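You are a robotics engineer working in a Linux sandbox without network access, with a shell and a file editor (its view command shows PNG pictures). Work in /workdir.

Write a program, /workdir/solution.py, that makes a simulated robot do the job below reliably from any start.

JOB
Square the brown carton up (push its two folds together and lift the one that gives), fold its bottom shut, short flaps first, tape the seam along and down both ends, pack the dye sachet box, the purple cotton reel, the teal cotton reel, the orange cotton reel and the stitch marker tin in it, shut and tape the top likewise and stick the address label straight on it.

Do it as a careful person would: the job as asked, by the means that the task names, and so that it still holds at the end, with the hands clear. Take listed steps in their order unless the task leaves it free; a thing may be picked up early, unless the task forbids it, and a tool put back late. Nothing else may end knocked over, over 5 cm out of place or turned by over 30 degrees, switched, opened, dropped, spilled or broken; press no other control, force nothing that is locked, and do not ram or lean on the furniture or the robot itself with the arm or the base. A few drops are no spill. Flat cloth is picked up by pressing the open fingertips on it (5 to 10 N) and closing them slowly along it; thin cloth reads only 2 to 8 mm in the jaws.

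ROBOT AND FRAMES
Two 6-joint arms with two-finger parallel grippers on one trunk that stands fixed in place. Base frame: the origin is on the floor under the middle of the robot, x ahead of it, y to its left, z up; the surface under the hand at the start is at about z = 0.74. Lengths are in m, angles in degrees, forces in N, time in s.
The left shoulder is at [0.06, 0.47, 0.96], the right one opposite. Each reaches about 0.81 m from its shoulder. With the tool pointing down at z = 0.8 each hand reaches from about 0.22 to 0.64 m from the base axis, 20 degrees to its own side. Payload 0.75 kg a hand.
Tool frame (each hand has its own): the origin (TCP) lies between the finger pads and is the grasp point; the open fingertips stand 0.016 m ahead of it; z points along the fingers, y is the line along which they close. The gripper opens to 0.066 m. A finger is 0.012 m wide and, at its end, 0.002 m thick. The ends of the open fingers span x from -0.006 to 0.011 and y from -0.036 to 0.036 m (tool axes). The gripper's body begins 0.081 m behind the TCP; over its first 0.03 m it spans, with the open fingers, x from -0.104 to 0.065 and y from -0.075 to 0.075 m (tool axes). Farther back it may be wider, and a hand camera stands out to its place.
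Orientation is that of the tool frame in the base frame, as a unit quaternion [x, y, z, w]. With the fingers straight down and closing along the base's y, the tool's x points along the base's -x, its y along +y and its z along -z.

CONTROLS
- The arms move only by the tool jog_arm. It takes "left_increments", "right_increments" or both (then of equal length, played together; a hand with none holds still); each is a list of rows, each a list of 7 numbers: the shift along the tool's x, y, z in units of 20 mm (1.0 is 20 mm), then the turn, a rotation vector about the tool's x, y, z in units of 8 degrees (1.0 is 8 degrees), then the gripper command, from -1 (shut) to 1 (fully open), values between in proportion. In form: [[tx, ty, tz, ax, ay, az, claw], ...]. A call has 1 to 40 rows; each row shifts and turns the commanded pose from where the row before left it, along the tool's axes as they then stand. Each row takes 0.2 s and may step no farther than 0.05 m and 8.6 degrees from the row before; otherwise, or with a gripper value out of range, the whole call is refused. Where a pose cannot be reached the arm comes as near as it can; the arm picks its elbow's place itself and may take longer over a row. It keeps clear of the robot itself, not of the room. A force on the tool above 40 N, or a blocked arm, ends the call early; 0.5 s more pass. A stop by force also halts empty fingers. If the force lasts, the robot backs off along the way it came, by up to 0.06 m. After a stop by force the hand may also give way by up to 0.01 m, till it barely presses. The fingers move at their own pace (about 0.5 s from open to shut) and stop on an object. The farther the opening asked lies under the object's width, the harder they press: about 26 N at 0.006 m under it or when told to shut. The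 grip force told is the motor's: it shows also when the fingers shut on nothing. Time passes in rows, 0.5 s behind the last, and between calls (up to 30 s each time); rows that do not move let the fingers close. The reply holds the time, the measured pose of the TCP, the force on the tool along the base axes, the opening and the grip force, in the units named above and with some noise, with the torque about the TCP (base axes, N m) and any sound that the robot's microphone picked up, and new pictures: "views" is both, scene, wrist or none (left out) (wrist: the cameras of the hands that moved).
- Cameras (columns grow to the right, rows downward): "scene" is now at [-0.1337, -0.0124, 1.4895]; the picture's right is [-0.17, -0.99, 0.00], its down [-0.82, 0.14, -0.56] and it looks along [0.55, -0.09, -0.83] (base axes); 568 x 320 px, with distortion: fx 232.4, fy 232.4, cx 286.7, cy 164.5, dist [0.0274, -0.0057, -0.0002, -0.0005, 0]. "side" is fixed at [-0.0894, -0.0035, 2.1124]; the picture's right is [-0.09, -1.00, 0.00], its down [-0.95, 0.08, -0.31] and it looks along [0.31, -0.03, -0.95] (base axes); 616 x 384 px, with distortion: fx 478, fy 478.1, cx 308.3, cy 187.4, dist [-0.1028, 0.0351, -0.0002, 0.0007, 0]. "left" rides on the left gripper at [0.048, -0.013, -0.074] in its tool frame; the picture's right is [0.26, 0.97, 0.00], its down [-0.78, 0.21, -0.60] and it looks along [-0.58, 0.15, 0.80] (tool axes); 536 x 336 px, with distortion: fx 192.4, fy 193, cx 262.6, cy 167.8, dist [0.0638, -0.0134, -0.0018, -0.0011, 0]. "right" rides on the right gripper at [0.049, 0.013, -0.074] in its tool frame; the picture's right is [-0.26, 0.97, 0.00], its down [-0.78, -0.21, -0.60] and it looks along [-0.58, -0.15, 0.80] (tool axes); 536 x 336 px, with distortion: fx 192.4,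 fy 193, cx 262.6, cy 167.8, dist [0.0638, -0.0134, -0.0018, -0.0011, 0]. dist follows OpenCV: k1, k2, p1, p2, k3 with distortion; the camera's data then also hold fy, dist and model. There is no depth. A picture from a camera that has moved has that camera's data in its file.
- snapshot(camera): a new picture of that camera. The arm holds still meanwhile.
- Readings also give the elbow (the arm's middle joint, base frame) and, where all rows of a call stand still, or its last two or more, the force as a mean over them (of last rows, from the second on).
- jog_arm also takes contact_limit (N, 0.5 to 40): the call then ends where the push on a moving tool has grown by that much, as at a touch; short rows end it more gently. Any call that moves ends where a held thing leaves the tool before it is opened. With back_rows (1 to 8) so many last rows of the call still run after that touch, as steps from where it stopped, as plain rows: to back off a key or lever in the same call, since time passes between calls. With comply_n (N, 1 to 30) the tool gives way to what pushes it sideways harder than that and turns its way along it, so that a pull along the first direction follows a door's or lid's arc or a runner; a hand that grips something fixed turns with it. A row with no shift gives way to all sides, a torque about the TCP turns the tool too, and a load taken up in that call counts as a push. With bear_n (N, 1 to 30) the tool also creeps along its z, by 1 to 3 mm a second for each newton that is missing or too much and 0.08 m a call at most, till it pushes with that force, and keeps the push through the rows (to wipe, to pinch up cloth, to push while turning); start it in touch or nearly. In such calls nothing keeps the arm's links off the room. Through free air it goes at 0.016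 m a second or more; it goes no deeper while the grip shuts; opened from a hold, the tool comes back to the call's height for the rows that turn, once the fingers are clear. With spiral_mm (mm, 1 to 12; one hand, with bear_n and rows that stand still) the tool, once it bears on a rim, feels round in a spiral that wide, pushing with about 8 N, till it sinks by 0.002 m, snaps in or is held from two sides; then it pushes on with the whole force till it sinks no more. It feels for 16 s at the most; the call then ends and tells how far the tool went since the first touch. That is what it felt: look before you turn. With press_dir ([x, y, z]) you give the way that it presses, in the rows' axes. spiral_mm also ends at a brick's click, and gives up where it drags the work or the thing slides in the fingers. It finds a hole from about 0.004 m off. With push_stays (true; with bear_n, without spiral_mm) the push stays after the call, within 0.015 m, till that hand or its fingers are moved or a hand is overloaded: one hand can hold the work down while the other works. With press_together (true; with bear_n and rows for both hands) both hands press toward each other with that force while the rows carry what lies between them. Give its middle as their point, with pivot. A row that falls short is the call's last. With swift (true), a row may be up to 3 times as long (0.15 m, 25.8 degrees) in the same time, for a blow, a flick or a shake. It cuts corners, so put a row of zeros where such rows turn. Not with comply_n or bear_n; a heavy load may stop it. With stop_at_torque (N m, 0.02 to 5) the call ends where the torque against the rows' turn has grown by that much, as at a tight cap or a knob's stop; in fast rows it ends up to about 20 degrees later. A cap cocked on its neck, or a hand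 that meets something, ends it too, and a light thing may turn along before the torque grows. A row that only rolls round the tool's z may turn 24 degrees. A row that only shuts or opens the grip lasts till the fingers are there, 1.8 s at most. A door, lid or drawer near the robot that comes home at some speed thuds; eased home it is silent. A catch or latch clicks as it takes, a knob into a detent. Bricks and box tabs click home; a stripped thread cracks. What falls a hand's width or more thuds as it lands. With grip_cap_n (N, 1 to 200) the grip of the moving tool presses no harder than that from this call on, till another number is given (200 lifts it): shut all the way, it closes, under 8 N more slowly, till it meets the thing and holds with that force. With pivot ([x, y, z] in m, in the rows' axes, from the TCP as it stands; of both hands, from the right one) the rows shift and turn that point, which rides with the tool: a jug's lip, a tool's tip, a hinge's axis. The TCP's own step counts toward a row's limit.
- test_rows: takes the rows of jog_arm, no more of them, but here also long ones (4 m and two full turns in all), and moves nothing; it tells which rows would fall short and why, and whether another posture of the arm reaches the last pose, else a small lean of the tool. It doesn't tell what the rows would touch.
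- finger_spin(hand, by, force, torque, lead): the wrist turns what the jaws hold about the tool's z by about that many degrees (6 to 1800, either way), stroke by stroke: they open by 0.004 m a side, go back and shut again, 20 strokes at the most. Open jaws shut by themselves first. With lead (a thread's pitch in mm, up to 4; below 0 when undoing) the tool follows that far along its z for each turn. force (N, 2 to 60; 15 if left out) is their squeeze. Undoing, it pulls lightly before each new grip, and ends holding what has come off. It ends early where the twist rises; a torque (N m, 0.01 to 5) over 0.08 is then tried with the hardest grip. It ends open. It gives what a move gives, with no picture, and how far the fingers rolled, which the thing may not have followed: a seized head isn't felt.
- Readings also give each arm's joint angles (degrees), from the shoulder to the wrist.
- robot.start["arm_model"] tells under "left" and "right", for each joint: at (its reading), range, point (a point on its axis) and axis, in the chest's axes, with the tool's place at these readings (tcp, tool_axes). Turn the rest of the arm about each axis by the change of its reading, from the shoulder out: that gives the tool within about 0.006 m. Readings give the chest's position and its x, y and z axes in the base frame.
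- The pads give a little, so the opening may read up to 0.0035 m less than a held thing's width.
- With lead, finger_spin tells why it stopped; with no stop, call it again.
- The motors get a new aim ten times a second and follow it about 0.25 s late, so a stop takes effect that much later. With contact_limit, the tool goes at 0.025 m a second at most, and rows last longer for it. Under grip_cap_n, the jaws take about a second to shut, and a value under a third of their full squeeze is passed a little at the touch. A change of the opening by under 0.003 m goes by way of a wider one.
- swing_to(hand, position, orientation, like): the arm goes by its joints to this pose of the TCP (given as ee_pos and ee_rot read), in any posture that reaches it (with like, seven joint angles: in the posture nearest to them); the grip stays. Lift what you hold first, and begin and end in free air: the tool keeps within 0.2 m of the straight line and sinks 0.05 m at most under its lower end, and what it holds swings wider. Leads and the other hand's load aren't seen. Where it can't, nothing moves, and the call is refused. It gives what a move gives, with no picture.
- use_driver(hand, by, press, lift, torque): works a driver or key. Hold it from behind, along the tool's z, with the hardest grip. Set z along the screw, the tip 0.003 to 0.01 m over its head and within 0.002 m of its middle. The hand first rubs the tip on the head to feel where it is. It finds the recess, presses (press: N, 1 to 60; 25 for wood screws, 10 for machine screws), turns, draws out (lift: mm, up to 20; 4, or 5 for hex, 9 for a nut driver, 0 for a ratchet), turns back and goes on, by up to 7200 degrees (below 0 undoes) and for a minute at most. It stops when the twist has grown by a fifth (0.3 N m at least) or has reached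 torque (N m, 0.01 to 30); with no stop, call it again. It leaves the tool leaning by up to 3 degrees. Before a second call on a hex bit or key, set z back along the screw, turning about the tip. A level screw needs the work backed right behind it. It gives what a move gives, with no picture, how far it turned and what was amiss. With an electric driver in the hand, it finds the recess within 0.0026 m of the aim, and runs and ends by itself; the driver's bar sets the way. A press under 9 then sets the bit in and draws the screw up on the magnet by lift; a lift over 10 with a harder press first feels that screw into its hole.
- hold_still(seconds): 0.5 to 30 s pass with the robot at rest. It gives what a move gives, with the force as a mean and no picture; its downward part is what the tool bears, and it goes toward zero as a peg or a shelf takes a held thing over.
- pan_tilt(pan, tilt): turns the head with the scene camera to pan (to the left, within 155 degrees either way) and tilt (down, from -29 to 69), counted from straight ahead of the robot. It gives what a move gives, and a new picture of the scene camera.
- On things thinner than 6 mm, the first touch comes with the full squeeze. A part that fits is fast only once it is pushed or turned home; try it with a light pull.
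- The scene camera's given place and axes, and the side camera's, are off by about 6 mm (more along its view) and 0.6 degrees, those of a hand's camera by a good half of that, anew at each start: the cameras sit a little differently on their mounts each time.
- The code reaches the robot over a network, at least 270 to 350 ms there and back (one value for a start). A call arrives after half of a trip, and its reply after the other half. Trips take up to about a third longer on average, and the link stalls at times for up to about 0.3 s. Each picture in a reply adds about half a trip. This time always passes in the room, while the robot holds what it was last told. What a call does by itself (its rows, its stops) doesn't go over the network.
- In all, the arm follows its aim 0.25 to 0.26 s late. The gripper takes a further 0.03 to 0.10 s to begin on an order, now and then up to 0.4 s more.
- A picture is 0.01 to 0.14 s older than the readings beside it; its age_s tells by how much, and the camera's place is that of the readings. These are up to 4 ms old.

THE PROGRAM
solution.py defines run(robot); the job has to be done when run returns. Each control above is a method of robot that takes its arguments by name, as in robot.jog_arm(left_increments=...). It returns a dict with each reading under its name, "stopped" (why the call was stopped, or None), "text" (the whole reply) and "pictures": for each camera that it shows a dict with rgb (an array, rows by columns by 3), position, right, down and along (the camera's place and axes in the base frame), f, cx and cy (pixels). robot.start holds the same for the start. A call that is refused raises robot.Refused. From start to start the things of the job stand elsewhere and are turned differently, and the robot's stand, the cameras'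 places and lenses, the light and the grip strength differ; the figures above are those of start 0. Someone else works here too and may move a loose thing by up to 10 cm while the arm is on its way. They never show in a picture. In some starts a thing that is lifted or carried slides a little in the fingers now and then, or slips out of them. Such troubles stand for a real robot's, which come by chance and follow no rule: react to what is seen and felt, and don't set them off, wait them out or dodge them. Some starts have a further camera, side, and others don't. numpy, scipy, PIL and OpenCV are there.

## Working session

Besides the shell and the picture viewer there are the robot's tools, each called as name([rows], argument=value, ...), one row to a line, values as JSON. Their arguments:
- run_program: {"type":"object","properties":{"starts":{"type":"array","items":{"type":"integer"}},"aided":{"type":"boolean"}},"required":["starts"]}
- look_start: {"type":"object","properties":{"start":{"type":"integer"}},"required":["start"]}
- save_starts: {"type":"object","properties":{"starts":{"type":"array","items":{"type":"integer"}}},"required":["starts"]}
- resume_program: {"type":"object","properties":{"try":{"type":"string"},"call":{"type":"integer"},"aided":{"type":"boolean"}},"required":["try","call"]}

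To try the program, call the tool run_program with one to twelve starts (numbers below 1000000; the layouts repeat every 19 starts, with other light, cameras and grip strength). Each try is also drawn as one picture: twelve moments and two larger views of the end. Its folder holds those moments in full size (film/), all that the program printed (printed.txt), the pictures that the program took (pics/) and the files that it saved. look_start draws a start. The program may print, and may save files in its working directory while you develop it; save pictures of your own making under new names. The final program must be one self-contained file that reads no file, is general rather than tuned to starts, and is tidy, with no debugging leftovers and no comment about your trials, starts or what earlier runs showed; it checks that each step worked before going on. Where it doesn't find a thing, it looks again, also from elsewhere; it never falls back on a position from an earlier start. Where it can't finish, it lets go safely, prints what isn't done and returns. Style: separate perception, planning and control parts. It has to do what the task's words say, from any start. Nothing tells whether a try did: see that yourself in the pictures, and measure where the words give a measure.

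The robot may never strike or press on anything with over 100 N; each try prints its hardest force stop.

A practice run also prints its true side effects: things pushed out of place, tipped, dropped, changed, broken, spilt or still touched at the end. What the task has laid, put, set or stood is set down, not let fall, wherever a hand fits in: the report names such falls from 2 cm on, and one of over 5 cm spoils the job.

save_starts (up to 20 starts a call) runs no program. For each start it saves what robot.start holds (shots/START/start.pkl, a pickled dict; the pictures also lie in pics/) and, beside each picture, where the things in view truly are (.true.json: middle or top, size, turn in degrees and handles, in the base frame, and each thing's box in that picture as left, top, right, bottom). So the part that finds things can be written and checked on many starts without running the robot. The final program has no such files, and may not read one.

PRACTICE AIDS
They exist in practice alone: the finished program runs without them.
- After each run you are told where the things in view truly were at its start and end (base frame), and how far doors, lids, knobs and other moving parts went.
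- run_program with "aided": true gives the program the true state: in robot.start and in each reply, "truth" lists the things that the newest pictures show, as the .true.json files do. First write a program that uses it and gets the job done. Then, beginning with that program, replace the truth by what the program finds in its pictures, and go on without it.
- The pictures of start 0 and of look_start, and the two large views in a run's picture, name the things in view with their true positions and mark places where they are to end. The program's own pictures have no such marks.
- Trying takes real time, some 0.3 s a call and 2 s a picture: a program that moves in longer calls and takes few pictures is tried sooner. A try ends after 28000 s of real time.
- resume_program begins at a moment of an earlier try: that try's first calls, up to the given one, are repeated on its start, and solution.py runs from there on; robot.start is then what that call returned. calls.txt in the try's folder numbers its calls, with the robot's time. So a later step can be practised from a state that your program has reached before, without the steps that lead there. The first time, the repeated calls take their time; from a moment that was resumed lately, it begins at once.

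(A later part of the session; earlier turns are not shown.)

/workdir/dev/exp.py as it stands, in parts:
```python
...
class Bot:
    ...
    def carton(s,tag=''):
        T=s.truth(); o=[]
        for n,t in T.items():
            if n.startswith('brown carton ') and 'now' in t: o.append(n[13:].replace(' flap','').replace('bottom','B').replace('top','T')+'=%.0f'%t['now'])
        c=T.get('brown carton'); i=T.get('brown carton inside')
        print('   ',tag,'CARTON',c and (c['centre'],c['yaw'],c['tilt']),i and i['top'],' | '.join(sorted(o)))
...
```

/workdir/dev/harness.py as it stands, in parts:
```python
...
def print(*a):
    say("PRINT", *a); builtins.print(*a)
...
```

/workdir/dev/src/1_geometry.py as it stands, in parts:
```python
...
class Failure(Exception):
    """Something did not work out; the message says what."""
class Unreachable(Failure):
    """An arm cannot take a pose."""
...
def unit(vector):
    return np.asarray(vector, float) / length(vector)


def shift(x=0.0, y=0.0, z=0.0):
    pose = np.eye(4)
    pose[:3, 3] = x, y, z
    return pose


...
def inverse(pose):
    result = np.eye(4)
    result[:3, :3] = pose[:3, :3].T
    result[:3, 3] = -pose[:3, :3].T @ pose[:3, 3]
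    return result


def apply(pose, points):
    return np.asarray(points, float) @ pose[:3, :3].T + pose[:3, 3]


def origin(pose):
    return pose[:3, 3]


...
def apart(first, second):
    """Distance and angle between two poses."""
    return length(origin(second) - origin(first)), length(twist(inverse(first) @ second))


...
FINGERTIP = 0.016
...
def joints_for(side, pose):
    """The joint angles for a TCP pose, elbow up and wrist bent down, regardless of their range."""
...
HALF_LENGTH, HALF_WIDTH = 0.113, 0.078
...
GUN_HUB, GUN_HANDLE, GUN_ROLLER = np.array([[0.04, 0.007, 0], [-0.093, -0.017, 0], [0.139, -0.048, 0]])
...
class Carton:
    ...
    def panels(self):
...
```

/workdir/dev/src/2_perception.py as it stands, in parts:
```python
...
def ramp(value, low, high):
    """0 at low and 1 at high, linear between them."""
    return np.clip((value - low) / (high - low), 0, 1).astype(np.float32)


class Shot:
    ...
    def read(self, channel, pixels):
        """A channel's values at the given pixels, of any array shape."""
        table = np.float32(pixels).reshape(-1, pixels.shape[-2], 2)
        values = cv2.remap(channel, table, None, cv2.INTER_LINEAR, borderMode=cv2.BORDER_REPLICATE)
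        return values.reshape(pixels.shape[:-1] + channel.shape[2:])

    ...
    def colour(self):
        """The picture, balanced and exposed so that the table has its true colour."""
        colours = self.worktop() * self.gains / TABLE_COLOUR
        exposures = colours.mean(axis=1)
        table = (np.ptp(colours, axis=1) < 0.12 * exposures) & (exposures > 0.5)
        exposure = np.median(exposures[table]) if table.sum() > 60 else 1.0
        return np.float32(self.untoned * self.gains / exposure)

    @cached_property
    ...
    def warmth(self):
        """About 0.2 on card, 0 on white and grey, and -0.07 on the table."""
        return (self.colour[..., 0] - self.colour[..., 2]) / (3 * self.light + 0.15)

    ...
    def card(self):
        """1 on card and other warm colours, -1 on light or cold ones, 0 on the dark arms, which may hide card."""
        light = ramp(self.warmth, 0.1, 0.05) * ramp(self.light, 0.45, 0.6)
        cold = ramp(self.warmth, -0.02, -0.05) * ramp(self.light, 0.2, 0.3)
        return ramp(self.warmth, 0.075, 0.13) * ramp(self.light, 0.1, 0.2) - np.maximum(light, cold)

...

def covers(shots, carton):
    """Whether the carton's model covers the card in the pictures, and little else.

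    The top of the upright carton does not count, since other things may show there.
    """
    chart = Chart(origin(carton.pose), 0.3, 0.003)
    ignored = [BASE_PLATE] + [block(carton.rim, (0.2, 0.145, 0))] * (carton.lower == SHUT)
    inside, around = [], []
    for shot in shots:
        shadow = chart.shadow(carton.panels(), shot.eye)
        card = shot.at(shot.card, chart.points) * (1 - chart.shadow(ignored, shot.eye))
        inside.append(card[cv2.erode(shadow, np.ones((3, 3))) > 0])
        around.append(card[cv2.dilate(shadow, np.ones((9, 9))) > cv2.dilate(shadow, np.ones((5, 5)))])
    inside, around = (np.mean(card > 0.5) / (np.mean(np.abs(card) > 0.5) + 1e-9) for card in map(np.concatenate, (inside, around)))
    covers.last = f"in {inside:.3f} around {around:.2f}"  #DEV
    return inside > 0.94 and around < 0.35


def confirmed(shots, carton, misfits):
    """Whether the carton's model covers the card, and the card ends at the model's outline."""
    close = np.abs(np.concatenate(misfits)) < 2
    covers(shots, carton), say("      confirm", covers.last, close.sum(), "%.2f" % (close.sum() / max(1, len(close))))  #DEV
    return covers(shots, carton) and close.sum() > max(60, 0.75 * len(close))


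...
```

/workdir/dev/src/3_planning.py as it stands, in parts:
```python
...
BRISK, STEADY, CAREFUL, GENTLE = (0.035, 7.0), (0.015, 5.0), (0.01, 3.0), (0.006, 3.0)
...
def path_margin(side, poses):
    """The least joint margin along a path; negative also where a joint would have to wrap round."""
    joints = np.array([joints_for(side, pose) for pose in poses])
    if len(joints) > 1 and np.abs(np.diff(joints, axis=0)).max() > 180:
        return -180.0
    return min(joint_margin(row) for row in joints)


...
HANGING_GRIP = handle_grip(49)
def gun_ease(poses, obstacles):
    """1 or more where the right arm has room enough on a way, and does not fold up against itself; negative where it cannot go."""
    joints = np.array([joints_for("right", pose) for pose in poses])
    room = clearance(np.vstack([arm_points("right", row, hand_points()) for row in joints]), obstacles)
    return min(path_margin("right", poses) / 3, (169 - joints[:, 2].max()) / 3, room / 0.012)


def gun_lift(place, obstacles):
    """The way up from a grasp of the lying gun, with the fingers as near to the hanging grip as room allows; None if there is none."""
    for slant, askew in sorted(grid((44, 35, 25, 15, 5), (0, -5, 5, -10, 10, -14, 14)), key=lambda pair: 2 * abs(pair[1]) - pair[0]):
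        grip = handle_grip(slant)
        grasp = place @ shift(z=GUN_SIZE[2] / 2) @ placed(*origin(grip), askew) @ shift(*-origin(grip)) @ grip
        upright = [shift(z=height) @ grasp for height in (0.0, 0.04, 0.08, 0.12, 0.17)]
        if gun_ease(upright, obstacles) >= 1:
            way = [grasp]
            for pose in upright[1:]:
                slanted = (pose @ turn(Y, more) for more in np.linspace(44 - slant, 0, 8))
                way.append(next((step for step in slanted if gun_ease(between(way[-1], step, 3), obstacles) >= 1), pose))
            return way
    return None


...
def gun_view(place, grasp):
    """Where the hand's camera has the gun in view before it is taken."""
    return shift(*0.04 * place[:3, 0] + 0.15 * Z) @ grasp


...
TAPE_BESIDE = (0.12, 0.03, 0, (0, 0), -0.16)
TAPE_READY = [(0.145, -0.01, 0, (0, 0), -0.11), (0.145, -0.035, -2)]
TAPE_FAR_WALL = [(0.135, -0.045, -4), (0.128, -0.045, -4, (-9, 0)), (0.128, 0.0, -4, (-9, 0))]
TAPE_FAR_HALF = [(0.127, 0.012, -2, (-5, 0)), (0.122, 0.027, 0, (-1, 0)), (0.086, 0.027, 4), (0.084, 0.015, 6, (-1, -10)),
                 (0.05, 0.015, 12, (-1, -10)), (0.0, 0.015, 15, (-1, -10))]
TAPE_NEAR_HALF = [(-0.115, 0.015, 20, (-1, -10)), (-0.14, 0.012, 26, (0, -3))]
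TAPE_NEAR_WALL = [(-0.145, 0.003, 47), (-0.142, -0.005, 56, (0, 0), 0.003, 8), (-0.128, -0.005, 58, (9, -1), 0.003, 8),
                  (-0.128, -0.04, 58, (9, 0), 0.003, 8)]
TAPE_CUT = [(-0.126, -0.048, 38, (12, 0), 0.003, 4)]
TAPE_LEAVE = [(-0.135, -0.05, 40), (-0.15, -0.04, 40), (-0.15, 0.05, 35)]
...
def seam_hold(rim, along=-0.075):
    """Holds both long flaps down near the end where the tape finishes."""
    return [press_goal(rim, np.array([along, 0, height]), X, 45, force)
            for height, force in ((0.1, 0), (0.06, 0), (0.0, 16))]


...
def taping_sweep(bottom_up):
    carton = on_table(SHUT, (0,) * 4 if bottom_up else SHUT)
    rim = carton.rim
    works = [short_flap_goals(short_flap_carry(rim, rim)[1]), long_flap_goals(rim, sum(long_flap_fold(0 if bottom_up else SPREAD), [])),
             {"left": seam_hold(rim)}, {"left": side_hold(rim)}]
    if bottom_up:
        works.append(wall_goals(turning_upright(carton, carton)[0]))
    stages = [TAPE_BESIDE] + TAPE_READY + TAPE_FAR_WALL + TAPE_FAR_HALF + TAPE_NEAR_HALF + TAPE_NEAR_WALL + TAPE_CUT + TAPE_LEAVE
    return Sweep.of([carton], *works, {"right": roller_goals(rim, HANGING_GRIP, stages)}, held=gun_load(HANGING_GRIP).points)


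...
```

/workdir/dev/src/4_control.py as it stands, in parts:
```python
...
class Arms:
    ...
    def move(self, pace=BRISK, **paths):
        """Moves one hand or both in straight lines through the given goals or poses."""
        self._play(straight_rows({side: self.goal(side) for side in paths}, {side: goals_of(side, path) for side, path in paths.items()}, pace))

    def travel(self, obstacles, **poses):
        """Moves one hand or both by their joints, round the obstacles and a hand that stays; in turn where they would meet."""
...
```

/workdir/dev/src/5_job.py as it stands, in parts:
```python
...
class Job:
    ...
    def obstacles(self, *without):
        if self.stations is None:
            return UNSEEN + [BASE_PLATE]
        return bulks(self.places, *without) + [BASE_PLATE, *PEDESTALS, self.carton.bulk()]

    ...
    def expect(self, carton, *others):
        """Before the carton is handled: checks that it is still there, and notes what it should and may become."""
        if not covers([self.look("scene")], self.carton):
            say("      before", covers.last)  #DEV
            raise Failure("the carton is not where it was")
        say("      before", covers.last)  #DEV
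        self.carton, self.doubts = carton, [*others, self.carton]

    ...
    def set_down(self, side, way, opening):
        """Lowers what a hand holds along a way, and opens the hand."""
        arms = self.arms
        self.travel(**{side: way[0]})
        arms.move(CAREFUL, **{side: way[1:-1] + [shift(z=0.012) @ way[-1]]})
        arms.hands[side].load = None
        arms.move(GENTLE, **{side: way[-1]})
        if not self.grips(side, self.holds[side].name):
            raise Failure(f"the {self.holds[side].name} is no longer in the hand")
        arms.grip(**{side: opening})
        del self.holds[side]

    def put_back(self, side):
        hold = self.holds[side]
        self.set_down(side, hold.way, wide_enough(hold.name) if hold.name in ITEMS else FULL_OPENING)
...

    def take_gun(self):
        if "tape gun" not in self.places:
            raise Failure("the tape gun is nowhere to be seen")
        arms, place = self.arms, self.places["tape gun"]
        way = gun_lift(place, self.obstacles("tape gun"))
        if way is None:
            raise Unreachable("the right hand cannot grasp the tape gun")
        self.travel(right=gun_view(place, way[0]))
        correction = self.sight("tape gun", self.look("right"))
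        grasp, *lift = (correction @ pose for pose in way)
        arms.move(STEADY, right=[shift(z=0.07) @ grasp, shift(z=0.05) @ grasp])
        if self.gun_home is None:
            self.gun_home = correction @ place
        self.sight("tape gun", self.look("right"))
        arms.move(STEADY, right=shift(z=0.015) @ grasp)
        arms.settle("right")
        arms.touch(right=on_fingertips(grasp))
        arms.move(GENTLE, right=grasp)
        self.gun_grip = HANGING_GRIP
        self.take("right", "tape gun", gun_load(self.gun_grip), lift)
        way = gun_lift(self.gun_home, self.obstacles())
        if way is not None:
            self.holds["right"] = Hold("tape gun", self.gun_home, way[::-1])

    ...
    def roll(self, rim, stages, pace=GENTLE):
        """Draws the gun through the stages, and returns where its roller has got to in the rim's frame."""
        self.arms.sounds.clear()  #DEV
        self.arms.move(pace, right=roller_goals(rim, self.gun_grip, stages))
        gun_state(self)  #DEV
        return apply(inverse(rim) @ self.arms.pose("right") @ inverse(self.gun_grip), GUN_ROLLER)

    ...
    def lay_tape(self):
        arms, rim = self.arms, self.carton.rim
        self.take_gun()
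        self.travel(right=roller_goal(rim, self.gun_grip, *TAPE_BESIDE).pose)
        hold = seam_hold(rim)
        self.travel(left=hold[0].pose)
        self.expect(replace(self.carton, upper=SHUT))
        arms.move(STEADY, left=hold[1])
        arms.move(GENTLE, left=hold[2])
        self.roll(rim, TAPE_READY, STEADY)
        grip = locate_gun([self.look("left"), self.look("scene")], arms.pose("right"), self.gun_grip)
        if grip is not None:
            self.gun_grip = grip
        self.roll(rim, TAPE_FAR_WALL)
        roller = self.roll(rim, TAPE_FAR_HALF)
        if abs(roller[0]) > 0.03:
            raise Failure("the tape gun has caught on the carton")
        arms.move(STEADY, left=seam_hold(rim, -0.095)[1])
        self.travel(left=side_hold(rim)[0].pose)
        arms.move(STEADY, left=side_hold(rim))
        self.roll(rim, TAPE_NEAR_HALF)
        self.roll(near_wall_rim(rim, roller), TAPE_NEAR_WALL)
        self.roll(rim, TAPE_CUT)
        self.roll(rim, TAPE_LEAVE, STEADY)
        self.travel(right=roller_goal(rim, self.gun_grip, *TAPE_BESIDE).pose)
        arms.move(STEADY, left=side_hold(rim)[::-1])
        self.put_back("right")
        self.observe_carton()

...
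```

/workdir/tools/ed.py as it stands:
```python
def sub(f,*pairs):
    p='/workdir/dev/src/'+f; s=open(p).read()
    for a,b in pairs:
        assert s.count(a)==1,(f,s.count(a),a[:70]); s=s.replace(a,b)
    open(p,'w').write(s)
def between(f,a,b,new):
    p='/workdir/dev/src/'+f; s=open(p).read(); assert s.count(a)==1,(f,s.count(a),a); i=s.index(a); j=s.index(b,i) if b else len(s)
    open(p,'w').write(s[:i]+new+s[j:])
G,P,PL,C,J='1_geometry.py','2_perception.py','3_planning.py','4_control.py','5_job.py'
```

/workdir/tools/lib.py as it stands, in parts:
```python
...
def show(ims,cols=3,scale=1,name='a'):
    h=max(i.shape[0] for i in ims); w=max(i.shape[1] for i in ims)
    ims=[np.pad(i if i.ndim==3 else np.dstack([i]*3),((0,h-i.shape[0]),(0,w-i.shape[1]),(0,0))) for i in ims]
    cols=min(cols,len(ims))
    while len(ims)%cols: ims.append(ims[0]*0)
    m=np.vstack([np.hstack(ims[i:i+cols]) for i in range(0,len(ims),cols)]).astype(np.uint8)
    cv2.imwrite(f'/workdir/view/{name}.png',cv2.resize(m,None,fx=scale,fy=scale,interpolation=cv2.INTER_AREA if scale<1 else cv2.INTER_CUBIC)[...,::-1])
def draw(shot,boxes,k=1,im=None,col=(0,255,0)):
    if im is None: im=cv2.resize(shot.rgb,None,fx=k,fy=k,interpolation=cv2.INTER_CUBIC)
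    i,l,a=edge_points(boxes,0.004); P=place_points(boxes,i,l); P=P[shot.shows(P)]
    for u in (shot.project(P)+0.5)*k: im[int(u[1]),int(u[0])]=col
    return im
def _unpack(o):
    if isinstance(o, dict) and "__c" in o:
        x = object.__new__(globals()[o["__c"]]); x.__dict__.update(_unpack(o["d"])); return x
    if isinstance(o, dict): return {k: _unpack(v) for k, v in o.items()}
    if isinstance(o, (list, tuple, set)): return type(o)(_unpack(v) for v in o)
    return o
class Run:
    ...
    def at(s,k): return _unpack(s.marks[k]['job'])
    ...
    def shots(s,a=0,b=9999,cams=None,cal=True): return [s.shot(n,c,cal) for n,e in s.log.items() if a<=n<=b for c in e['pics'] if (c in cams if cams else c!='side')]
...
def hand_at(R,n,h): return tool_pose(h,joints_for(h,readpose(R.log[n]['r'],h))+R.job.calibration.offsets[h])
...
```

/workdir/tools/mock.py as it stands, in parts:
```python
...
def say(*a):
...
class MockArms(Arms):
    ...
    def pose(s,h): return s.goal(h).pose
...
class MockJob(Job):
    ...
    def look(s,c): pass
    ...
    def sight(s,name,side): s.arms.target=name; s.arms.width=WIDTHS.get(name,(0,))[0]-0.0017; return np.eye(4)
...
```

```bash
cd /workdir && cat > /tmp/a.py <<'E'
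exec(open('/workdir/tools/lib.py').read())
R=Run('117_start286')
j=R.at(3)
s=R.shots(212,219,cams=['scene'])[0]
ims=[draw(s,j.carton.panels())[40:260,170:420],np.uint8((s.card+1)*127)[40:260,170:420]]
R=Run('117_start277')
S=R.shots(179,200); print([(s.n,s.name) for s in S])
j=R.at(4)
for s in S: ims.append(draw(s,j.carton.panels())[::1,::1] if s.name!='scene' else draw(s,j.carton.panels())[0:260,130:470])
ims=[cv2.resize(i,(480,int(480*i.shape[0]/i.shape[1]))) for i in ims]
show(ims,3,1,'b')
R=Run('117_start280'); j=R.at(4); pl=j.places['tape gun']
way=gun_lift(pl,j.obstacles('tape gun')); print([np.round(joints_for('right',p)) for p in way], np.round(joints_for('right',gun_view(pl,way[0]))))
E
python3 /tmp/a.py; sed -n '/^== 3/,/^== 4/p' runs/117_start277/log.txt | cut -c1-170; grep -n "stations" runs/117_start277/log.txt
```

```text
[(181, 'scene'), (185, 'left'), (186, 'scene')]
[array([-17.,  26., 156., 167.,  46.,  -1.]), array([-17.,  12., 158., 163.,  34.,   4.]), array([-17.,  -1., 157., 154.,  22.,  14.]), array([-17., -12., 155., 125.,  12.,  45.]), array([-17., -23., 151.,  48.,  13., 123.])] [-14. -11. 146.  77.   8.  95.]
== 3 fold the bottom's long flaps (call 155)
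157 t362 approach:2245 jog_ | l [0.4   0.034 1.03 ] e[1 4 0] r0.4 | r [ 0.261 -0.214  1.039] e[ 0 -1  1] r0.6
158 t365 approach:2246 jog_ | l [ 0.406 -0.006  0.981] e[-2  0  1] r0.3 | r [ 0.254 -0.179  0.989] e[ 1 -2  0] r0.4
      before in 1.000 around 0.17
160 t372 bend_long_flaps:2610 jog_ | l [ 0.352 -0.068  0.932] e[0 0 1] r1.1 F[ 9 -8 10] T0.17 | r [ 0.312 -0.112  0.936] e[1 1 0] r0.4 F[ 0 -1 10] T0.18
161 t375 bend_long_flaps:2611 jog_ | l [0.384 0.006 1.038] e[0 2 4] r0.7 | r [ 0.278 -0.186  1.044] e[1 0 1] r0.1
162 t376 look_at:2386 jog_ | l [0.384 0.006 1.038] e[-1  2  4] r0.7 | r [ 0.279 -0.186  1.044] e[2 0 1] r0.1
      confirm in 0.999 around 0.23 299 0.97
   carton [ 0.3384 -0.0883  0.8665] -41.6 86.4 [54. 98. 48. 98.]
== 4 tape the bottom (call 166)
11:   stations (array([ 0.3667, -0.1765]), -84) (array([ 0.335, -0.17 ]), -90) (array([ 0.29, -0.01]), -90) (array([ 0.33 , -0.095]), -42) (array([ 0.34 , -0.075]), -42)
```

View /workdir/view/b.png

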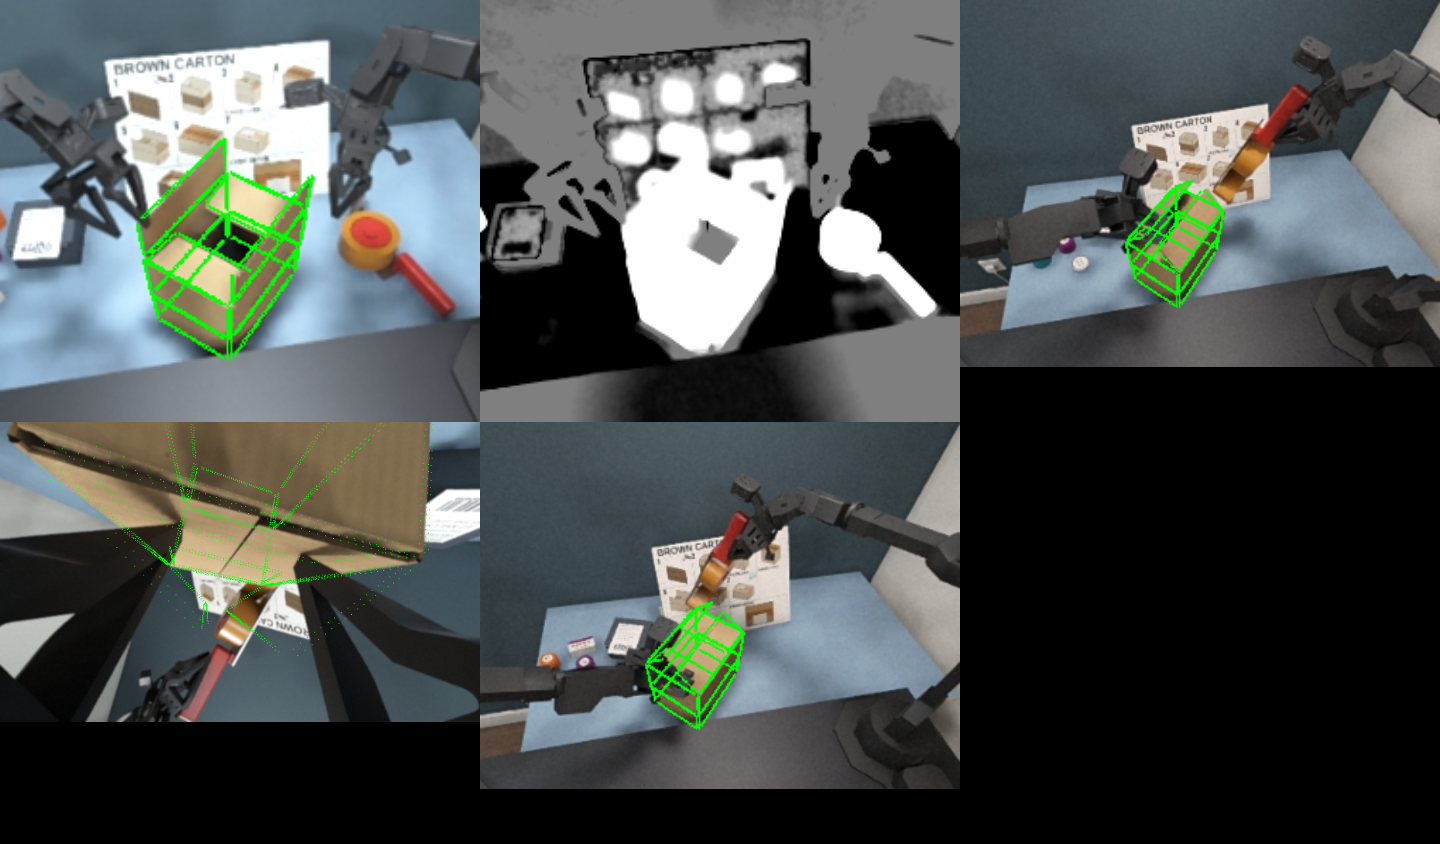

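View /workdir/runs/117_start277/film.png

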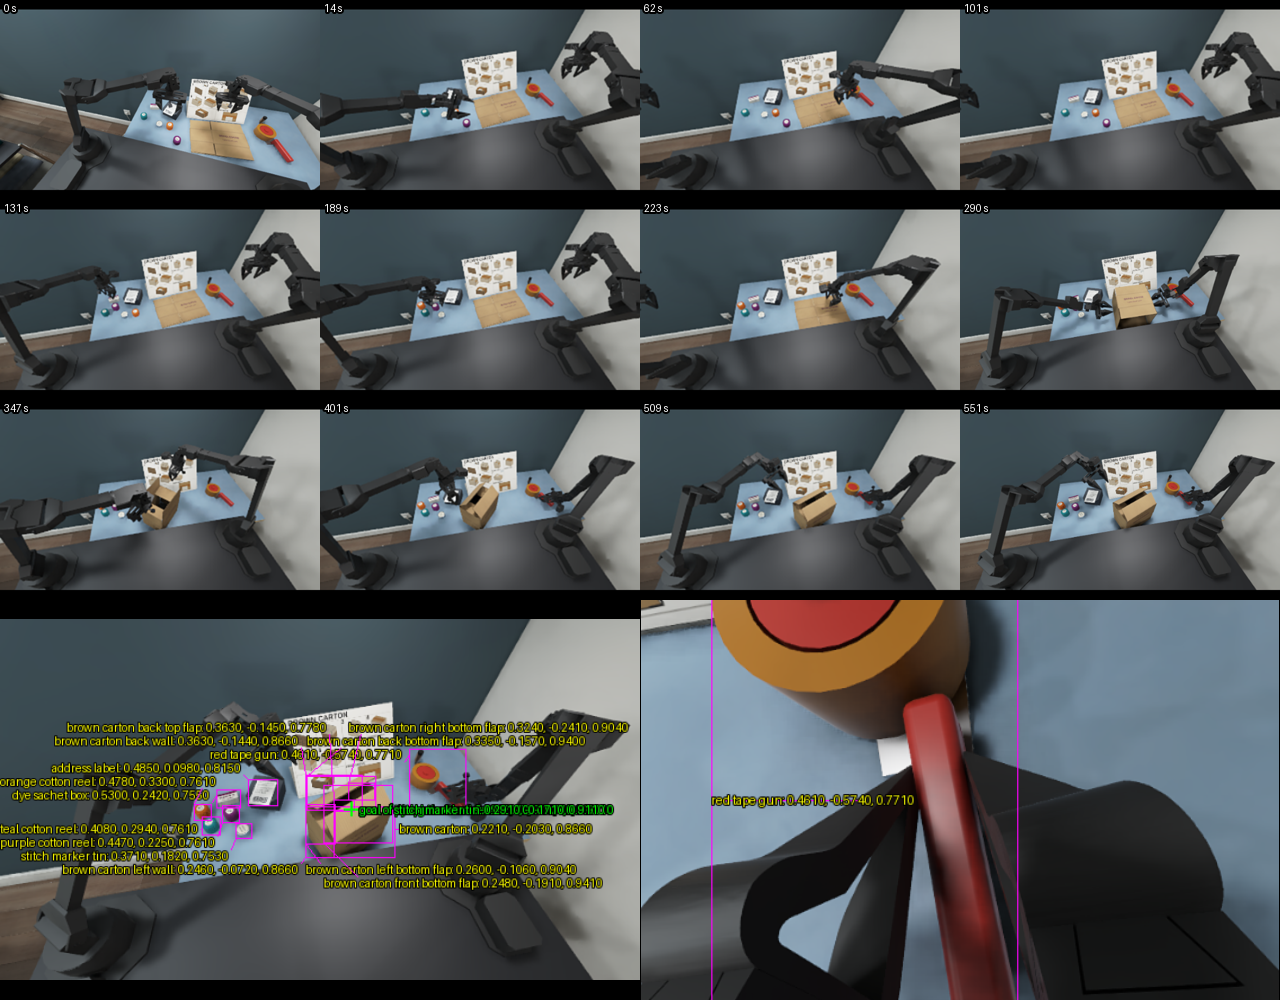

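```bash
cd /workdir && ls runs/117_start277/film; cat > /tmp/a.py <<'E'
exec(open('/workdir/tools/lib.py').read())
R=Run('117_start286')
s=R.shots(212,219,cams=['scene'])[0]; print(s.gains)
for p in ((300,75),(260,100),(330,100),(330,200),(200,200),(290,170)):
    print(p,s.rgb[p[1],p[0]],s.colour[p[1],p[0]],s.warmth[p[1],p[0]].round(3),s.card[p[1],p[0]].round(2))
for r in ('117_start277','117_start278','117_start282'):
  R=Run(r); j=R.at(4); rim=j.carton.rim
  for n in range(R.marks[4]['n'],R.marks[4]['n']+32):
    e=R.log[n]
    if e['name']=='jog_arm' and ('roll' in e['where'][0] or 'lay_tape' in e['where'][0]):
        print(r[-3:],n,e['where'][0],'L',(apply(inverse(rim),origin(hand_at(R,n,'left')@shift(z=FINGERTIP)))*1000).round(),'roller',(apply(inverse(rim)@hand_at(R,n,'right')@inverse(HANGING_GRIP),GUN_ROLLER)*1000).round(),np.round(e['r']['left_wrist_force']), [l for l in e['r']['text'].split('\n') if 'heard' in l])
E
python3 /tmp/a.py
```

```text
00_0s.png
01_14s.png
02_62s.png
03_101s.png
04_131s.png
05_189s.png
06_223s.png
07_290s.png
08_347s.png
09_401s.png
10_509s.png
11_551s.png
[0.8585 0.768  0.6365]
(300, 75) [254 255 254] [1.9173 1.7272 1.4171] 0.096 0.3
(260, 100) [252 254 254] [1.8862 1.7469 1.4479] 0.084 -0.16
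(330, 100) [255 255 255] [1.9293 1.7301 1.434 ] 0.094 0.24
(330, 200) [178 211 236] [0.9781 1.1465 1.1829] -0.059 -1.0
(200, 200) [137 168 194] [0.6935 0.8043 0.8246] -0.053 -1.0
(290, 170) [23 25 26] [0.1068 0.1056 0.0897] 0.038 0.0
277 182 lay_tape:2723 L [-76.  -2.  67.] roller [ 121. -160.   30.] [ 0. -1.  4.] []
277 183 lay_tape:2724 L [-77.  -1.   4.] roller [ 120. -160.   31.] [-3.  4. 21.] []
277 184 roll:2704 L [-77.  -2.   4.] roller [146.  -0. -35.] [-4.  4. 22.] []
277 187 roll:2704 L [-77.  -2.   4.] roller [77.  7.  1.] [-3.  2. 21.] []
277 188 roll:2704 L [-77.  -2.   4.] roller [-3. -3.  0.] [-3.  3. 20.] []
277 189 roll:2704 L [-77.  -2.   4.] roller [-8. -4.  1.] [-3.  3. 21.] []
277 190 lay_tape:2733 L [-95.   2.  67.] roller [-8. -3.  1.] [ 1. -1. -6.] []
277 192 lay_tape:2735 L [-16.  66. -28.] roller [-8. -3.  1.] [ 2. -1.  3.] []
277 193 roll:2704 L [-20.  64. -33.] roller [-144.    0.    6.] [-9.  8.  1.] []
277 194 roll:2704 L [-19.  64. -34.] roller [-90.  12. -41.] [-5.  5.  1.] []
277 195 roll:2704 L [-19.  65. -34.] roller [-72.  16. -37.] [-4.  4.  1.] []
277 196 roll:2704 L [-18.  65. -34.] roller [-147.    2.   51.] [-4.  4.  1.] []
278 190 lay_tape:2723 L [-73.  -2.  66.] roller [ 118. -160.   34.] [ 1. -1.  4.] []
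278 191 lay_tape:2724 L [-74.  -2.   5.] roller [ 118. -160.   35.] [-3.  1. 21.] []
278 192 roll:2704 L [-74.  -2.   5.] roller [144.   0. -34.] [-2.  1. 21.] []
278 195 roll:2704 L [-74.  -2.   5.] roller [109.  11.   1.] [-3.  2. 21.] ['heard: rip, rip']
278 196 roll:2704 L [-74.  -2.   5.] roller [16. 15. 24.] [-2.  3. 20.] ['heard: rip, rip, rip']
278 197 roll:2704 L [-74.  -2.   5.] roller [12. 15. 24.] [-1.  2. 19.] []
278 198 lay_tape:2733 L [-92.  -1.  68.] roller [11. 15. 24.] [ 0. -1. -5.] []
278 200 lay_tape:2735 L [-9. 57.  6.] roller [10. 15. 24.] [-10.   8.  21.] []
278 201 roll:2704 L [-9. 57.  6.] roller [-144.    9.   10.] [-4.  5. 22.] ['heard: rip, rip, rip, rip']
278 202 roll:2704 L [-9. 57.  6.] roller [-118.   18.  -28.] [-4.  2. 22.] ['heard: rip']
278 203 roll:2704 L [-9. 57.  6.] roller [-115.   18.  -33.] [-3.  3. 22.] ['heard: snap']
278 204 roll:2704 L [-8. 56.  6.] roller [-148.    7.   49.] [-2.  2. 22.] []
282 204 lay_tape:2723 L [-78.  -0.  66.] roller [ 119. -158.   34.] [ 0. -1.  4.] []
282 205 lay_tape:2724 L [-79.   0.   4.] roller [ 119. -157.   35.] [-2.  4. 21.] []
282 206 roll:2704 L [-79.   0.   4.] roller [144.   1. -32.] [-4.  4. 21.] []
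282 209 roll:2704 L [-79.  -0.   4.] roller [114.  -4.   7.] [-3.  5. 22.] ['heard: rip, rip']
282 210 roll:2704 L [-79.  -0.   4.] roller [ 2. -6. 21.] [-4.  5. 20.] ['heard: rip, rip, rip, rip, rip']
282 211 roll:2704 L [-79.  -0.   4.] roller [-2. -7. 21.] [-2.  5. 21.] []
282 212 lay_tape:2733 L [-96.   2.  68.] roller [-3. -7. 21.] [ 0. -2. -5.] []
282 214 lay_tape:2735 L [-12.  60.   4.] roller [-4. -6. 21.] [-2.  1. 22.] []
282 215 roll:2704 L [-12.  60.   4.] roller [-149.   -9.   14.] [-1.  2. 21.] ['heard: rip, rip, rip']
282 216 roll:2704 L [-12.  60.   4.] roller [-127.   -1.  -40.] [-1.  0. 22.] ['heard: rip']
282 217 roll:2704 L [-12.  59.   4.] roller [-114.    2.  -35.] [-1.  2. 22.] ['heard: snap']
282 218 roll:2704 L [-12.  59.   4.] roller [-154.   -8.   55.] [ 2. -2. 22.] []
```

```bash
cd /workdir && cat > /tmp/a.py <<'E'
exec(open('/workdir/tools/lib.py').read())
import re
out=[];dn=[]
for d in sorted(glob.glob('/workdir/runs/11[3567]_*')):
    try: R=Run(d)
    except Exception: continue
    L=open(d+'/log.txt').read().split('\n')
    for i,l in enumerate(L):
        if l.startswith('      gun fit'):
            m=next(x for x in L[i+1:] if ' roll:' in x and 'jog_' in x); n=int(m.split()[0])
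            g=_unpack(R.log[n]['goal'])['right']; p=hand_at(R,n,'right'); c=g.contact
            e=apply(p,c)-apply(g.pose,c); u=-unit(g.push); 
            out.append((R.name[-3:],int(1000*e@u),int(1000*np.cross(Z,u)@e)))
        if 'set_down' in l and ' | r ' in l and 'jog_' in l and 'set_down' not in L[i-1]:
            dn.append(int(re.search(r'e\[\s*(-?\d+)\s+(-?\d+)\s+(-?\d+)',l).group(3)))
print(sorted(out,key=lambda t:t[1])[:12]); print(np.percentile([o[1] for o in out],(5,25,50,75,95)),len(out)); print(np.percentile([o[2] for o in out],(0,5,25,50,75,95,100)))
print(np.sort(dn))
E
python3 /tmp/a.py
```

```text
[('277', -51, 4), ('249', -23, 2), ('278', -23, 0), ('259', -22, 3), ('250', -21, 5), ('268', -21, 6), ('258', -20, 0), ('259', -20, 7), ('259', -20, 2), ('267', -20, 6), ('284', -20, 3), ('250', -19, 4)]
[-21.4 -18.  -16.  -15.  -12.6] 73
[0.  0.6 2.  3.  3.  5.4 7. ]
[ -4  -2  -1  -1  -1   0   0   0   0   0   1   1   1   1   1   1   1   1   1   1   1   1   1   1   1   1   1   2   2   2   2   2   2   2   2   2   2   2   2   2   2   2   2   2   3   3   3   3   3
   3   3   3   3   3   3   3   3   3   3   3   3   3   4   4   4   4   4   4   4   4   4   4   4   5   5   5   5   6   6   6   6   6   6   8   9  14  18  80  81  81  81  82  97 140 140 141 142 142]
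```

```bash
cd /workdir && cat > /tmp/e.py <<'E'
exec(open('/workdir/tools/ed.py').read())
sub(P,('''        return np.float32(self.untoned * self.gains / exposure)
''','''        colour = np.float32(self.untoned * self.gains / exposure)
        overexposed = ramp(np.float32(self.rgb[..., 2:]), 240, 250)
        return np.maximum(colour, overexposed * colour[..., :1])
'''),
('''        """The picture, balanced and exposed so that the table has its true colour."""''','''        """The picture, balanced and exposed so that the table has its true colour; overexposed white stays white."""'''),
('''def covers(shots, carton):
    """Whether the carton's model covers the card in the pictures, and little else.
''','''def card_shares(shots, carton):
    """How much of the carton's model is card in the pictures, and how much of a band round it.
'''),
('''    covers.last = f"in {inside:.3f} around {around:.2f}"  #DEV
    return inside > 0.94 and around < 0.35
''','''    return inside, around
'''),
('''    covers(shots, carton), say("      confirm", covers.last, close.sum(), "%.2f" % (close.sum() / max(1, len(close))))  #DEV
    return covers(shots, carton) and close.sum() > max(60, 0.75 * len(close))
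''','''    inside, around = card_shares(shots, carton)
    say(f"      confirm in {inside:.3f} around {around:.2f}", close.sum(), "%.2f" % (close.sum() / max(1, len(close))))  #DEV
    return inside > 0.94 and around < 0.35 and close.sum() > max(60, 0.75 * len(close))
'''))
sub(J,('''        if not covers([self.look("scene")], self.carton):
            say("      before", covers.last)  #DEV
            raise Failure("the carton is not where it was")
        say("      before", covers.last)  #DEV
''','''        inside, _ = card_shares([self.look("scene")], self.carton)
        say("      before in", round(inside, 3), round(_, 2))  #DEV
        if inside < 0.94:
            raise Failure("the carton is not where it was")
'''),
('''        self.travel(**{side: way[0]})
        arms.move(CAREFUL, **{side: way[1:-1] + [shift(z=0.012) @ way[-1]]})
        arms.hands[side].load = None
        arms.move(GENTLE, **{side: way[-1]})
        if not''','''        self.travel(**{side: way[0]})
        try:
            arms.move(CAREFUL, **{side: way[1:-1] + [shift(z=0.012) @ way[-1]]})
            arms.hands[side].load = None
            if origin(arms.pose(side))[2] < origin(way[-1])[2] + 0.024:
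                arms.move(GENTLE, **{side: way[-1]})
        except Failure:
            if apart(arms.pose(side), way[-1])[0] > 0.05:
                raise
            arms.hands[side].load = None
        if not'''),
('''        """Lowers what a hand holds along a way, and opens the hand."""''','''        """Lowers what a hand holds along a way, and opens the hand; a little higher if the thing already bears there."""'''),
('''    def take_gun(self):
        if "tape gun" not in self.places:
            raise Failure("the tape gun is nowhere to be seen")
        arms, place = self.arms, self.places["tape gun"]
        way = gun_lift(place, self.obstacles("tape gun"))
        if way is None:
            raise Unreachable("the right hand cannot grasp the tape gun")
        self.travel(right=gun_view(place, way[0]))
        correction = self.sight("tape gun", self.look("right"))
        grasp, *lift = (correction @ pose for pose in way)
        arms.move(STEADY, right=[shift(z=0.07) @ grasp, shift(z=0.05) @ grasp])
        if self.gun_home is None:
            self.gun_home = correction @ place
''','''    def way_with_gun(self):
        """The grasp of the gun where it lies, and the poses that lift it."""
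        if "tape gun" not in self.places:
            raise Failure("the tape gun is nowhere to be seen")
        lift = partial(gun_lift, self.places["tape gun"], self.obstacles("tape gun"))
        way = lift() or lift(ease=0.3)
        if way is None:
            raise Unreachable("the right hand cannot grasp the tape gun")
        return way

    def take_gun(self):
        arms, grasp = self.arms, self.way_with_gun()[0]
        self.travel(right=gun_view(self.places["tape gun"], grasp))
        self.sight("tape gun", self.look("right"))
        grasp, *lift = self.way_with_gun()
        arms.move(STEADY, right=[shift(z=0.07) @ grasp, shift(z=0.05) @ grasp])
        if self.gun_home is None:
            self.gun_home = self.places["tape gun"]
'''),
('''        self.roll(rim, TAPE_FAR_WALL)
        roller = self.roll(rim, TAPE_FAR_HALF)
''','''        for stages in (TAPE_FAR_PRESS, TAPE_FAR_WALL):
            if self.roll(rim, stages)[0] < HALF_LENGTH - 0.018:
                self.roll(rim, TAPE_READY[-1:])
                raise Failure("the carton gave way under the tape gun")
        roller = self.roll(rim, TAPE_FAR_HALF)
'''))
sub(PL,('''def gun_lift(place, obstacles):''','''def gun_lift(place, obstacles, ease=1.0):'''),
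('''        if gun_ease(upright, obstacles) >= 1:''','''        if gun_ease(upright, obstacles) >= ease:'''),
('''    return shift(*0.04 * place[:3, 0] + 0.15 * Z) @ grasp
''','''    views = [shift(*ahead * place[:3, 0] + up * Z) @ grasp for ahead, up in ((0.04, 0.15), (0.02, 0.15), (0.04, 0.12), (0, 0.17))]
    return max(views, key=lambda view: min(path_margin("right", between(shift(z=0.07) @ grasp, view, 6)), 2))
'''),
('''TAPE_FAR_WALL = [(0.135, -0.045, -4), (0.128, -0.045, -4, (-9, 0)), (0.128, 0.0, -4, (-9, 0))]
''','''TAPE_FAR_PRESS = [(0.135, -0.045, -4), (0.128, -0.045, -4, (-9, 0))]
TAPE_FAR_WALL = [(0.128, 0.0, -4, (-9, 0))]
'''),
('''    stages = [TAPE_BESIDE] + TAPE_READY + TAPE_FAR_WALL + TAPE_FAR_HALF + TAPE_NEAR_HALF + TAPE_NEAR_WALL + TAPE_CUT + TAPE_LEAVE
''','''    stages = [TAPE_BESIDE, *TAPE_READY, *TAPE_FAR_PRESS, *TAPE_FAR_WALL, *TAPE_FAR_HALF, *TAPE_NEAR_HALF, *TAPE_NEAR_WALL,
              *TAPE_CUT, *TAPE_LEAVE]
'''),
('''(0.06, 0), (0.0, 16))]''','''(0.06, 0), (0.0, 20))]'''))
E
python3 /tmp/e.py; grep -n "covers" dev/src/*.py dev/harness.py tools/mock.py; sed -n 1,60p tools/mock.py | cut -c1-200
```

```text
dev/src/2_perception.py:450:    """Whether the carton's model covers the card, and the card ends at the model's outline."""
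dev/src/2_perception.py:464:    """The carton with a long flap at another angle, where it covers clearly more of the card in the pictures."""
tools/mock.py:59:def covers(*a): return True
tools/mock.py:60:covers.last=''
# mock.py starts... : the job on a kinematic robot with perfect sight; reports unreachable poses and small clearances
exec(open('/workdir/tools/lib.py').read())
import traceback
L=pickle.load(open('/workdir/dev/layouts.pkl','rb'))
notes=[]
def say(*a):
    if 'lack' in str(a[0]) or 'askew' in str(a[0]) or ('pick' in str(a[0]) and (a[3]<1.3 or a[4]=='right')): notes.append(f"[{cur[0]}]"+' '.join(str(x).strip()[:14] for x in a))
def gun_state(job): pass
def locate_gun(*a): return None
cur=[0]
class MockArms(Arms):
    def __init__(s):
        s.hands={h:Hand(h) for h in SIDES}; s.sounds=[]; s.rows=0; s.worst={}; s.robot=s; s.last={}
        for h,x in s.hands.items(): x.goal=Goal(HOME[h],opening=FULL_OPENING); x.joints=joints_for(h,HOME[h])
    def pose(s,h): return s.goal(h).pose
    def opening(s,h): return s.width if s.target else 0.007
    def touch(s,**g): s.move(GENTLE,**g)
    def _play(s,rows):
        for h,g in rows.items(): check_path(h,[x.pose for x in g],s.hands[h].joints)
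        for i in range(max(map(len,rows.values()))):
            s.rows+=1
            for h,g in rows.items():
                x=s.hands[h]; x.goal=g[min(i,len(g)-1)]; x.joints=joints_for(h,x.goal.pose)
            for h in rows:
                x=s.hands[h]; H=hand_points(x.goal.opening); P=arm_points(h,x.joints,H if x.load is None or x.load is not None and x.load.weight<1 else np.vstack([H,x.load.points]))
                o='right' if h=='left' else 'left'
                obs={n[:3]:bulk(n,p) for n,p in s.job.places.items() if n!=s.target}; obs['base']=[BASE_PLATE]; obs['hand']=hand_bulk(s.goal(o).pose)[1:]+[Box(s.goal(o).pose@shift(z=-0.13),np.array([0
                for n,b in obs.items():
                    d=clearance(P,b); k=(cur[0],h[0],n)
                    if d<s.worst.get(k,0.007): s.worst[k]=d
                m=joint_margin(x.joints); k=(cur[0],h[0],'q')
                if m/1000<s.worst.get(k,0.001): s.worst[k]=m/1000
class MockJob(Job):
    def __init__(s,d):
        s.arms=MockArms(); s.arms.job=s; s.arms.target=None; s.table=Box(*d['table']); s.carton=lying_carton(d['bed']); s.places=dict(d['places']); s.holds={}; s.used=[]; s.label_askew=0; s.doubts=[];
    def survey(s): s.stations=choose_stations(s.carton.bed(),s.places,s.table)
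    def look(s,c): pass
    def review(s,x): pass
    def notice(s,*a,**k): return True
    def sight(s,name,side): s.arms.target=name; s.arms.width=WIDTHS.get(name,(0,))[0]-0.0017; return np.eye(4)
    def make_room(s):
        Job.make_room(s); s.arms.target=None
        if s.stations:
            busy=s.stations.busy(s.carton.bed() if s.carton.lying else None)
            for n in ITEMS:
                if n in s.places and clearance(busy,bulk(n,s.places[n]))<0.004 and cur[0]<3: notes.append(f'BLOCK[{cur[0]}] {n[:6]} {clearance(busy,bulk(n,s.places[n])):.3f}')
    def put_back(s,side): s.arms.target=s.holds[side].name; Job.put_back(s,side)
NOISE=float(os.environ.get('NOISE',0)); rng=np.random.default_rng(int(os.environ.get('SEED',0))); seen=[None]
def locate_carton(shots,g):
    c=g[0]
    if c is seen[0]: return c
    u=lambda a: NOISE*a*rng.choice([-1,1])*rng.uniform(0.5,1)
    flat=c.skew<30
    c=nudged(c,u(0.007 if flat else 0.005),u(0.007 if flat else 0.005),u(3.5 if flat else 2.5))
    if not c.lying and c.upper!=SHUT: c=replace(c,upper=tuple(a+u(2.5) for a in c.upper))
    seen[0]=c; return c
def toppled(*a): return None
def locate_label(*a): return np.eye(4)
def covers(*a): return True
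covers.last=''
```

```bash
cd /workdir && sed -i 's/^def covers(\*a): return True/def card_shares(*a): return 1,0/; /^covers.last/d' tools/mock.py && (python3 tools/mock.py 14 1 | cut -c1-60); grep -n "tape gun\|PRINT\|rise\|fall\|^==\|@ " runs/117_start284/log.txt | sed -n '/== 4/,$p' | grep -v "== [6-9]\|== 1[0-3]" | cut -c1-130 | head -50; grep -A14 "held thing" runs/117_start276/log.txt | cut -c1-150 | head -24; grep -h "^   tape \[" runs/117_*/log.txt | sort | uniq -c
```

```text
14 rows 3045 18s [1]pick purple cotton  0 0 4 left; [1]pick 
1 rows 3055 20s [1]pick dye sachet box 0 0 3.0 left; [1]pick
126:== 4 tape the bottom (call 173)
127:    tape gun ([0.375, -0.555], 15) 0.7
129:    tape gun ([0.376, -0.554], 15) 0.42
171:    tape gun ([0.387, -0.554], 15) 0.71
183:== 5 turn the carton upright (call 222)
325:== 14 tape the top (call 372)
326:    tape gun ([0.386, -0.554], 15) 0.74
328:    tape gun ([0.388, -0.556], 13) 0.47
369:PRINT Trying again: stopped in row 10 (right hand): the held thing left the tool.
370:   @ tape:2712 lay_tape:2742 put_back:2421
371:PRINT The tape gun has slipped from the fingers.
376:    tape gun None -0.0 0.02 0.12
377:    tape gun None 0.0 0.0 0.0
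378:    tape gun None 0.0 -0.0 0.0
379:    tape gun None 0.16 0.31 0.28
380:    tape gun None 0.02 0.09 0.05
381:    tape gun None 0.0 0.0 0.0
382:    tape gun None 0.0 0.0 0.0
383:    tape gun None -0.0 0.0 0.0
384:    tape gun None 0.0 0.0 0.0
385:    tape gun None 0.0 0.0 0.0
394:== 15 take the label (call 441)
400:== 16 stick the label on (call 449)
416:== 17 smooth the label (call 466)
432:== 18 take the hands clear (call 485)
433:== 19 end (call 487)
    TEXT stopped in row 5 (left hand): the held thing left the tool; the commanded pose is now the measured one
380 t884 fold_short_flaps:2596 swin | l [0.317 0.104 0.833] e[0 0 0] r0.4 o0.0139
    TEXT stopped (right hand): the held thing left the tool; the commanded pose is now the measured one
381 t886 fold_short_flaps:2596 swin | r [ 0.316 -0.114  0.833] e[1 0 0] r0.2 o0.0104
PRINT Trying again: stopped in row 5 (left hand): the held thing left the tool.
   @ <lambda>:2211 fold_short_flaps:2596 move:2069
382 t887 let_go:2258 jog_ | l [0.318 0.106 0.833] e[2 2 1] r0.9 o0.0498
383 t889 let_go:2258 jog_ | r [ 0.316 -0.114  0.834] e[0 1 1] r0.2 o0.0501
384 t892 let_go:2262 jog_ | l [0.315 0.105 0.926] e[ 1  1 -1] r0.7 o0.0498
385 t894 let_go:2262 jog_ | r [ 0.313 -0.114  0.928] e[0 1 1] r0.2 o0.0500
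388 t904 look_at:2386 jog_ | l [0.297 0.58  1.064] e[-3  0  4] r0.9 | r [ 0.301 -0.58   1.06 ] e[1 0 0] r0.2
      confirm in 0.989 around 0.02 159 0.95
   carton [ 0.3094 -0.0066  0.792 ] -89.0 92.6 [-36.  98. -37.  98.]
394 t916 approach:2245 jog_ | l [0.314 0.179 0.947] e[ 0  0 -3] r0.8 o0.0580 | r [ 0.323 -0.191  0.951] e[3 1 1] r0.4 o0.0580
395 t917 approach:2246 jog_ | l [0.312 0.179 0.898] e[-1  1 -1] r0.8 o0.0580 | r [ 0.321 -0.191  0.901] e[2 0 1] r0.3 o0.0580
      before in 1.000 around 0.00
397 t922 fold_short_flaps:2595 jog_ | l [0.316 0.102 0.831] e[ 1  2 -1] r0.4 o0.0580 | r [ 0.32  -0.112  0.835] e[2 2 2] r0.4 o0.0580
398 t925 fold_short_flaps:2596 jog_ | l [0.317 0.106 0.83 ] e[ 2  5 -3] r1.3 o0.0060 | r [ 0.321 -0.116  0.832] e[ 2 -1  0] r0.4 o0.0059
399 t931 fold_short_flaps:2601 jog_ | l [ 0.269 -0.038  0.83 ] e[ 1  2 -2] r0.9 o0.0059 | r [ 0.452 -0.162  0.833] e[ 2 -4  0] r0.3 o0.0057
      1    tape [0.9 1.  1. ]
     17    tape [1. 1. 1.]
```

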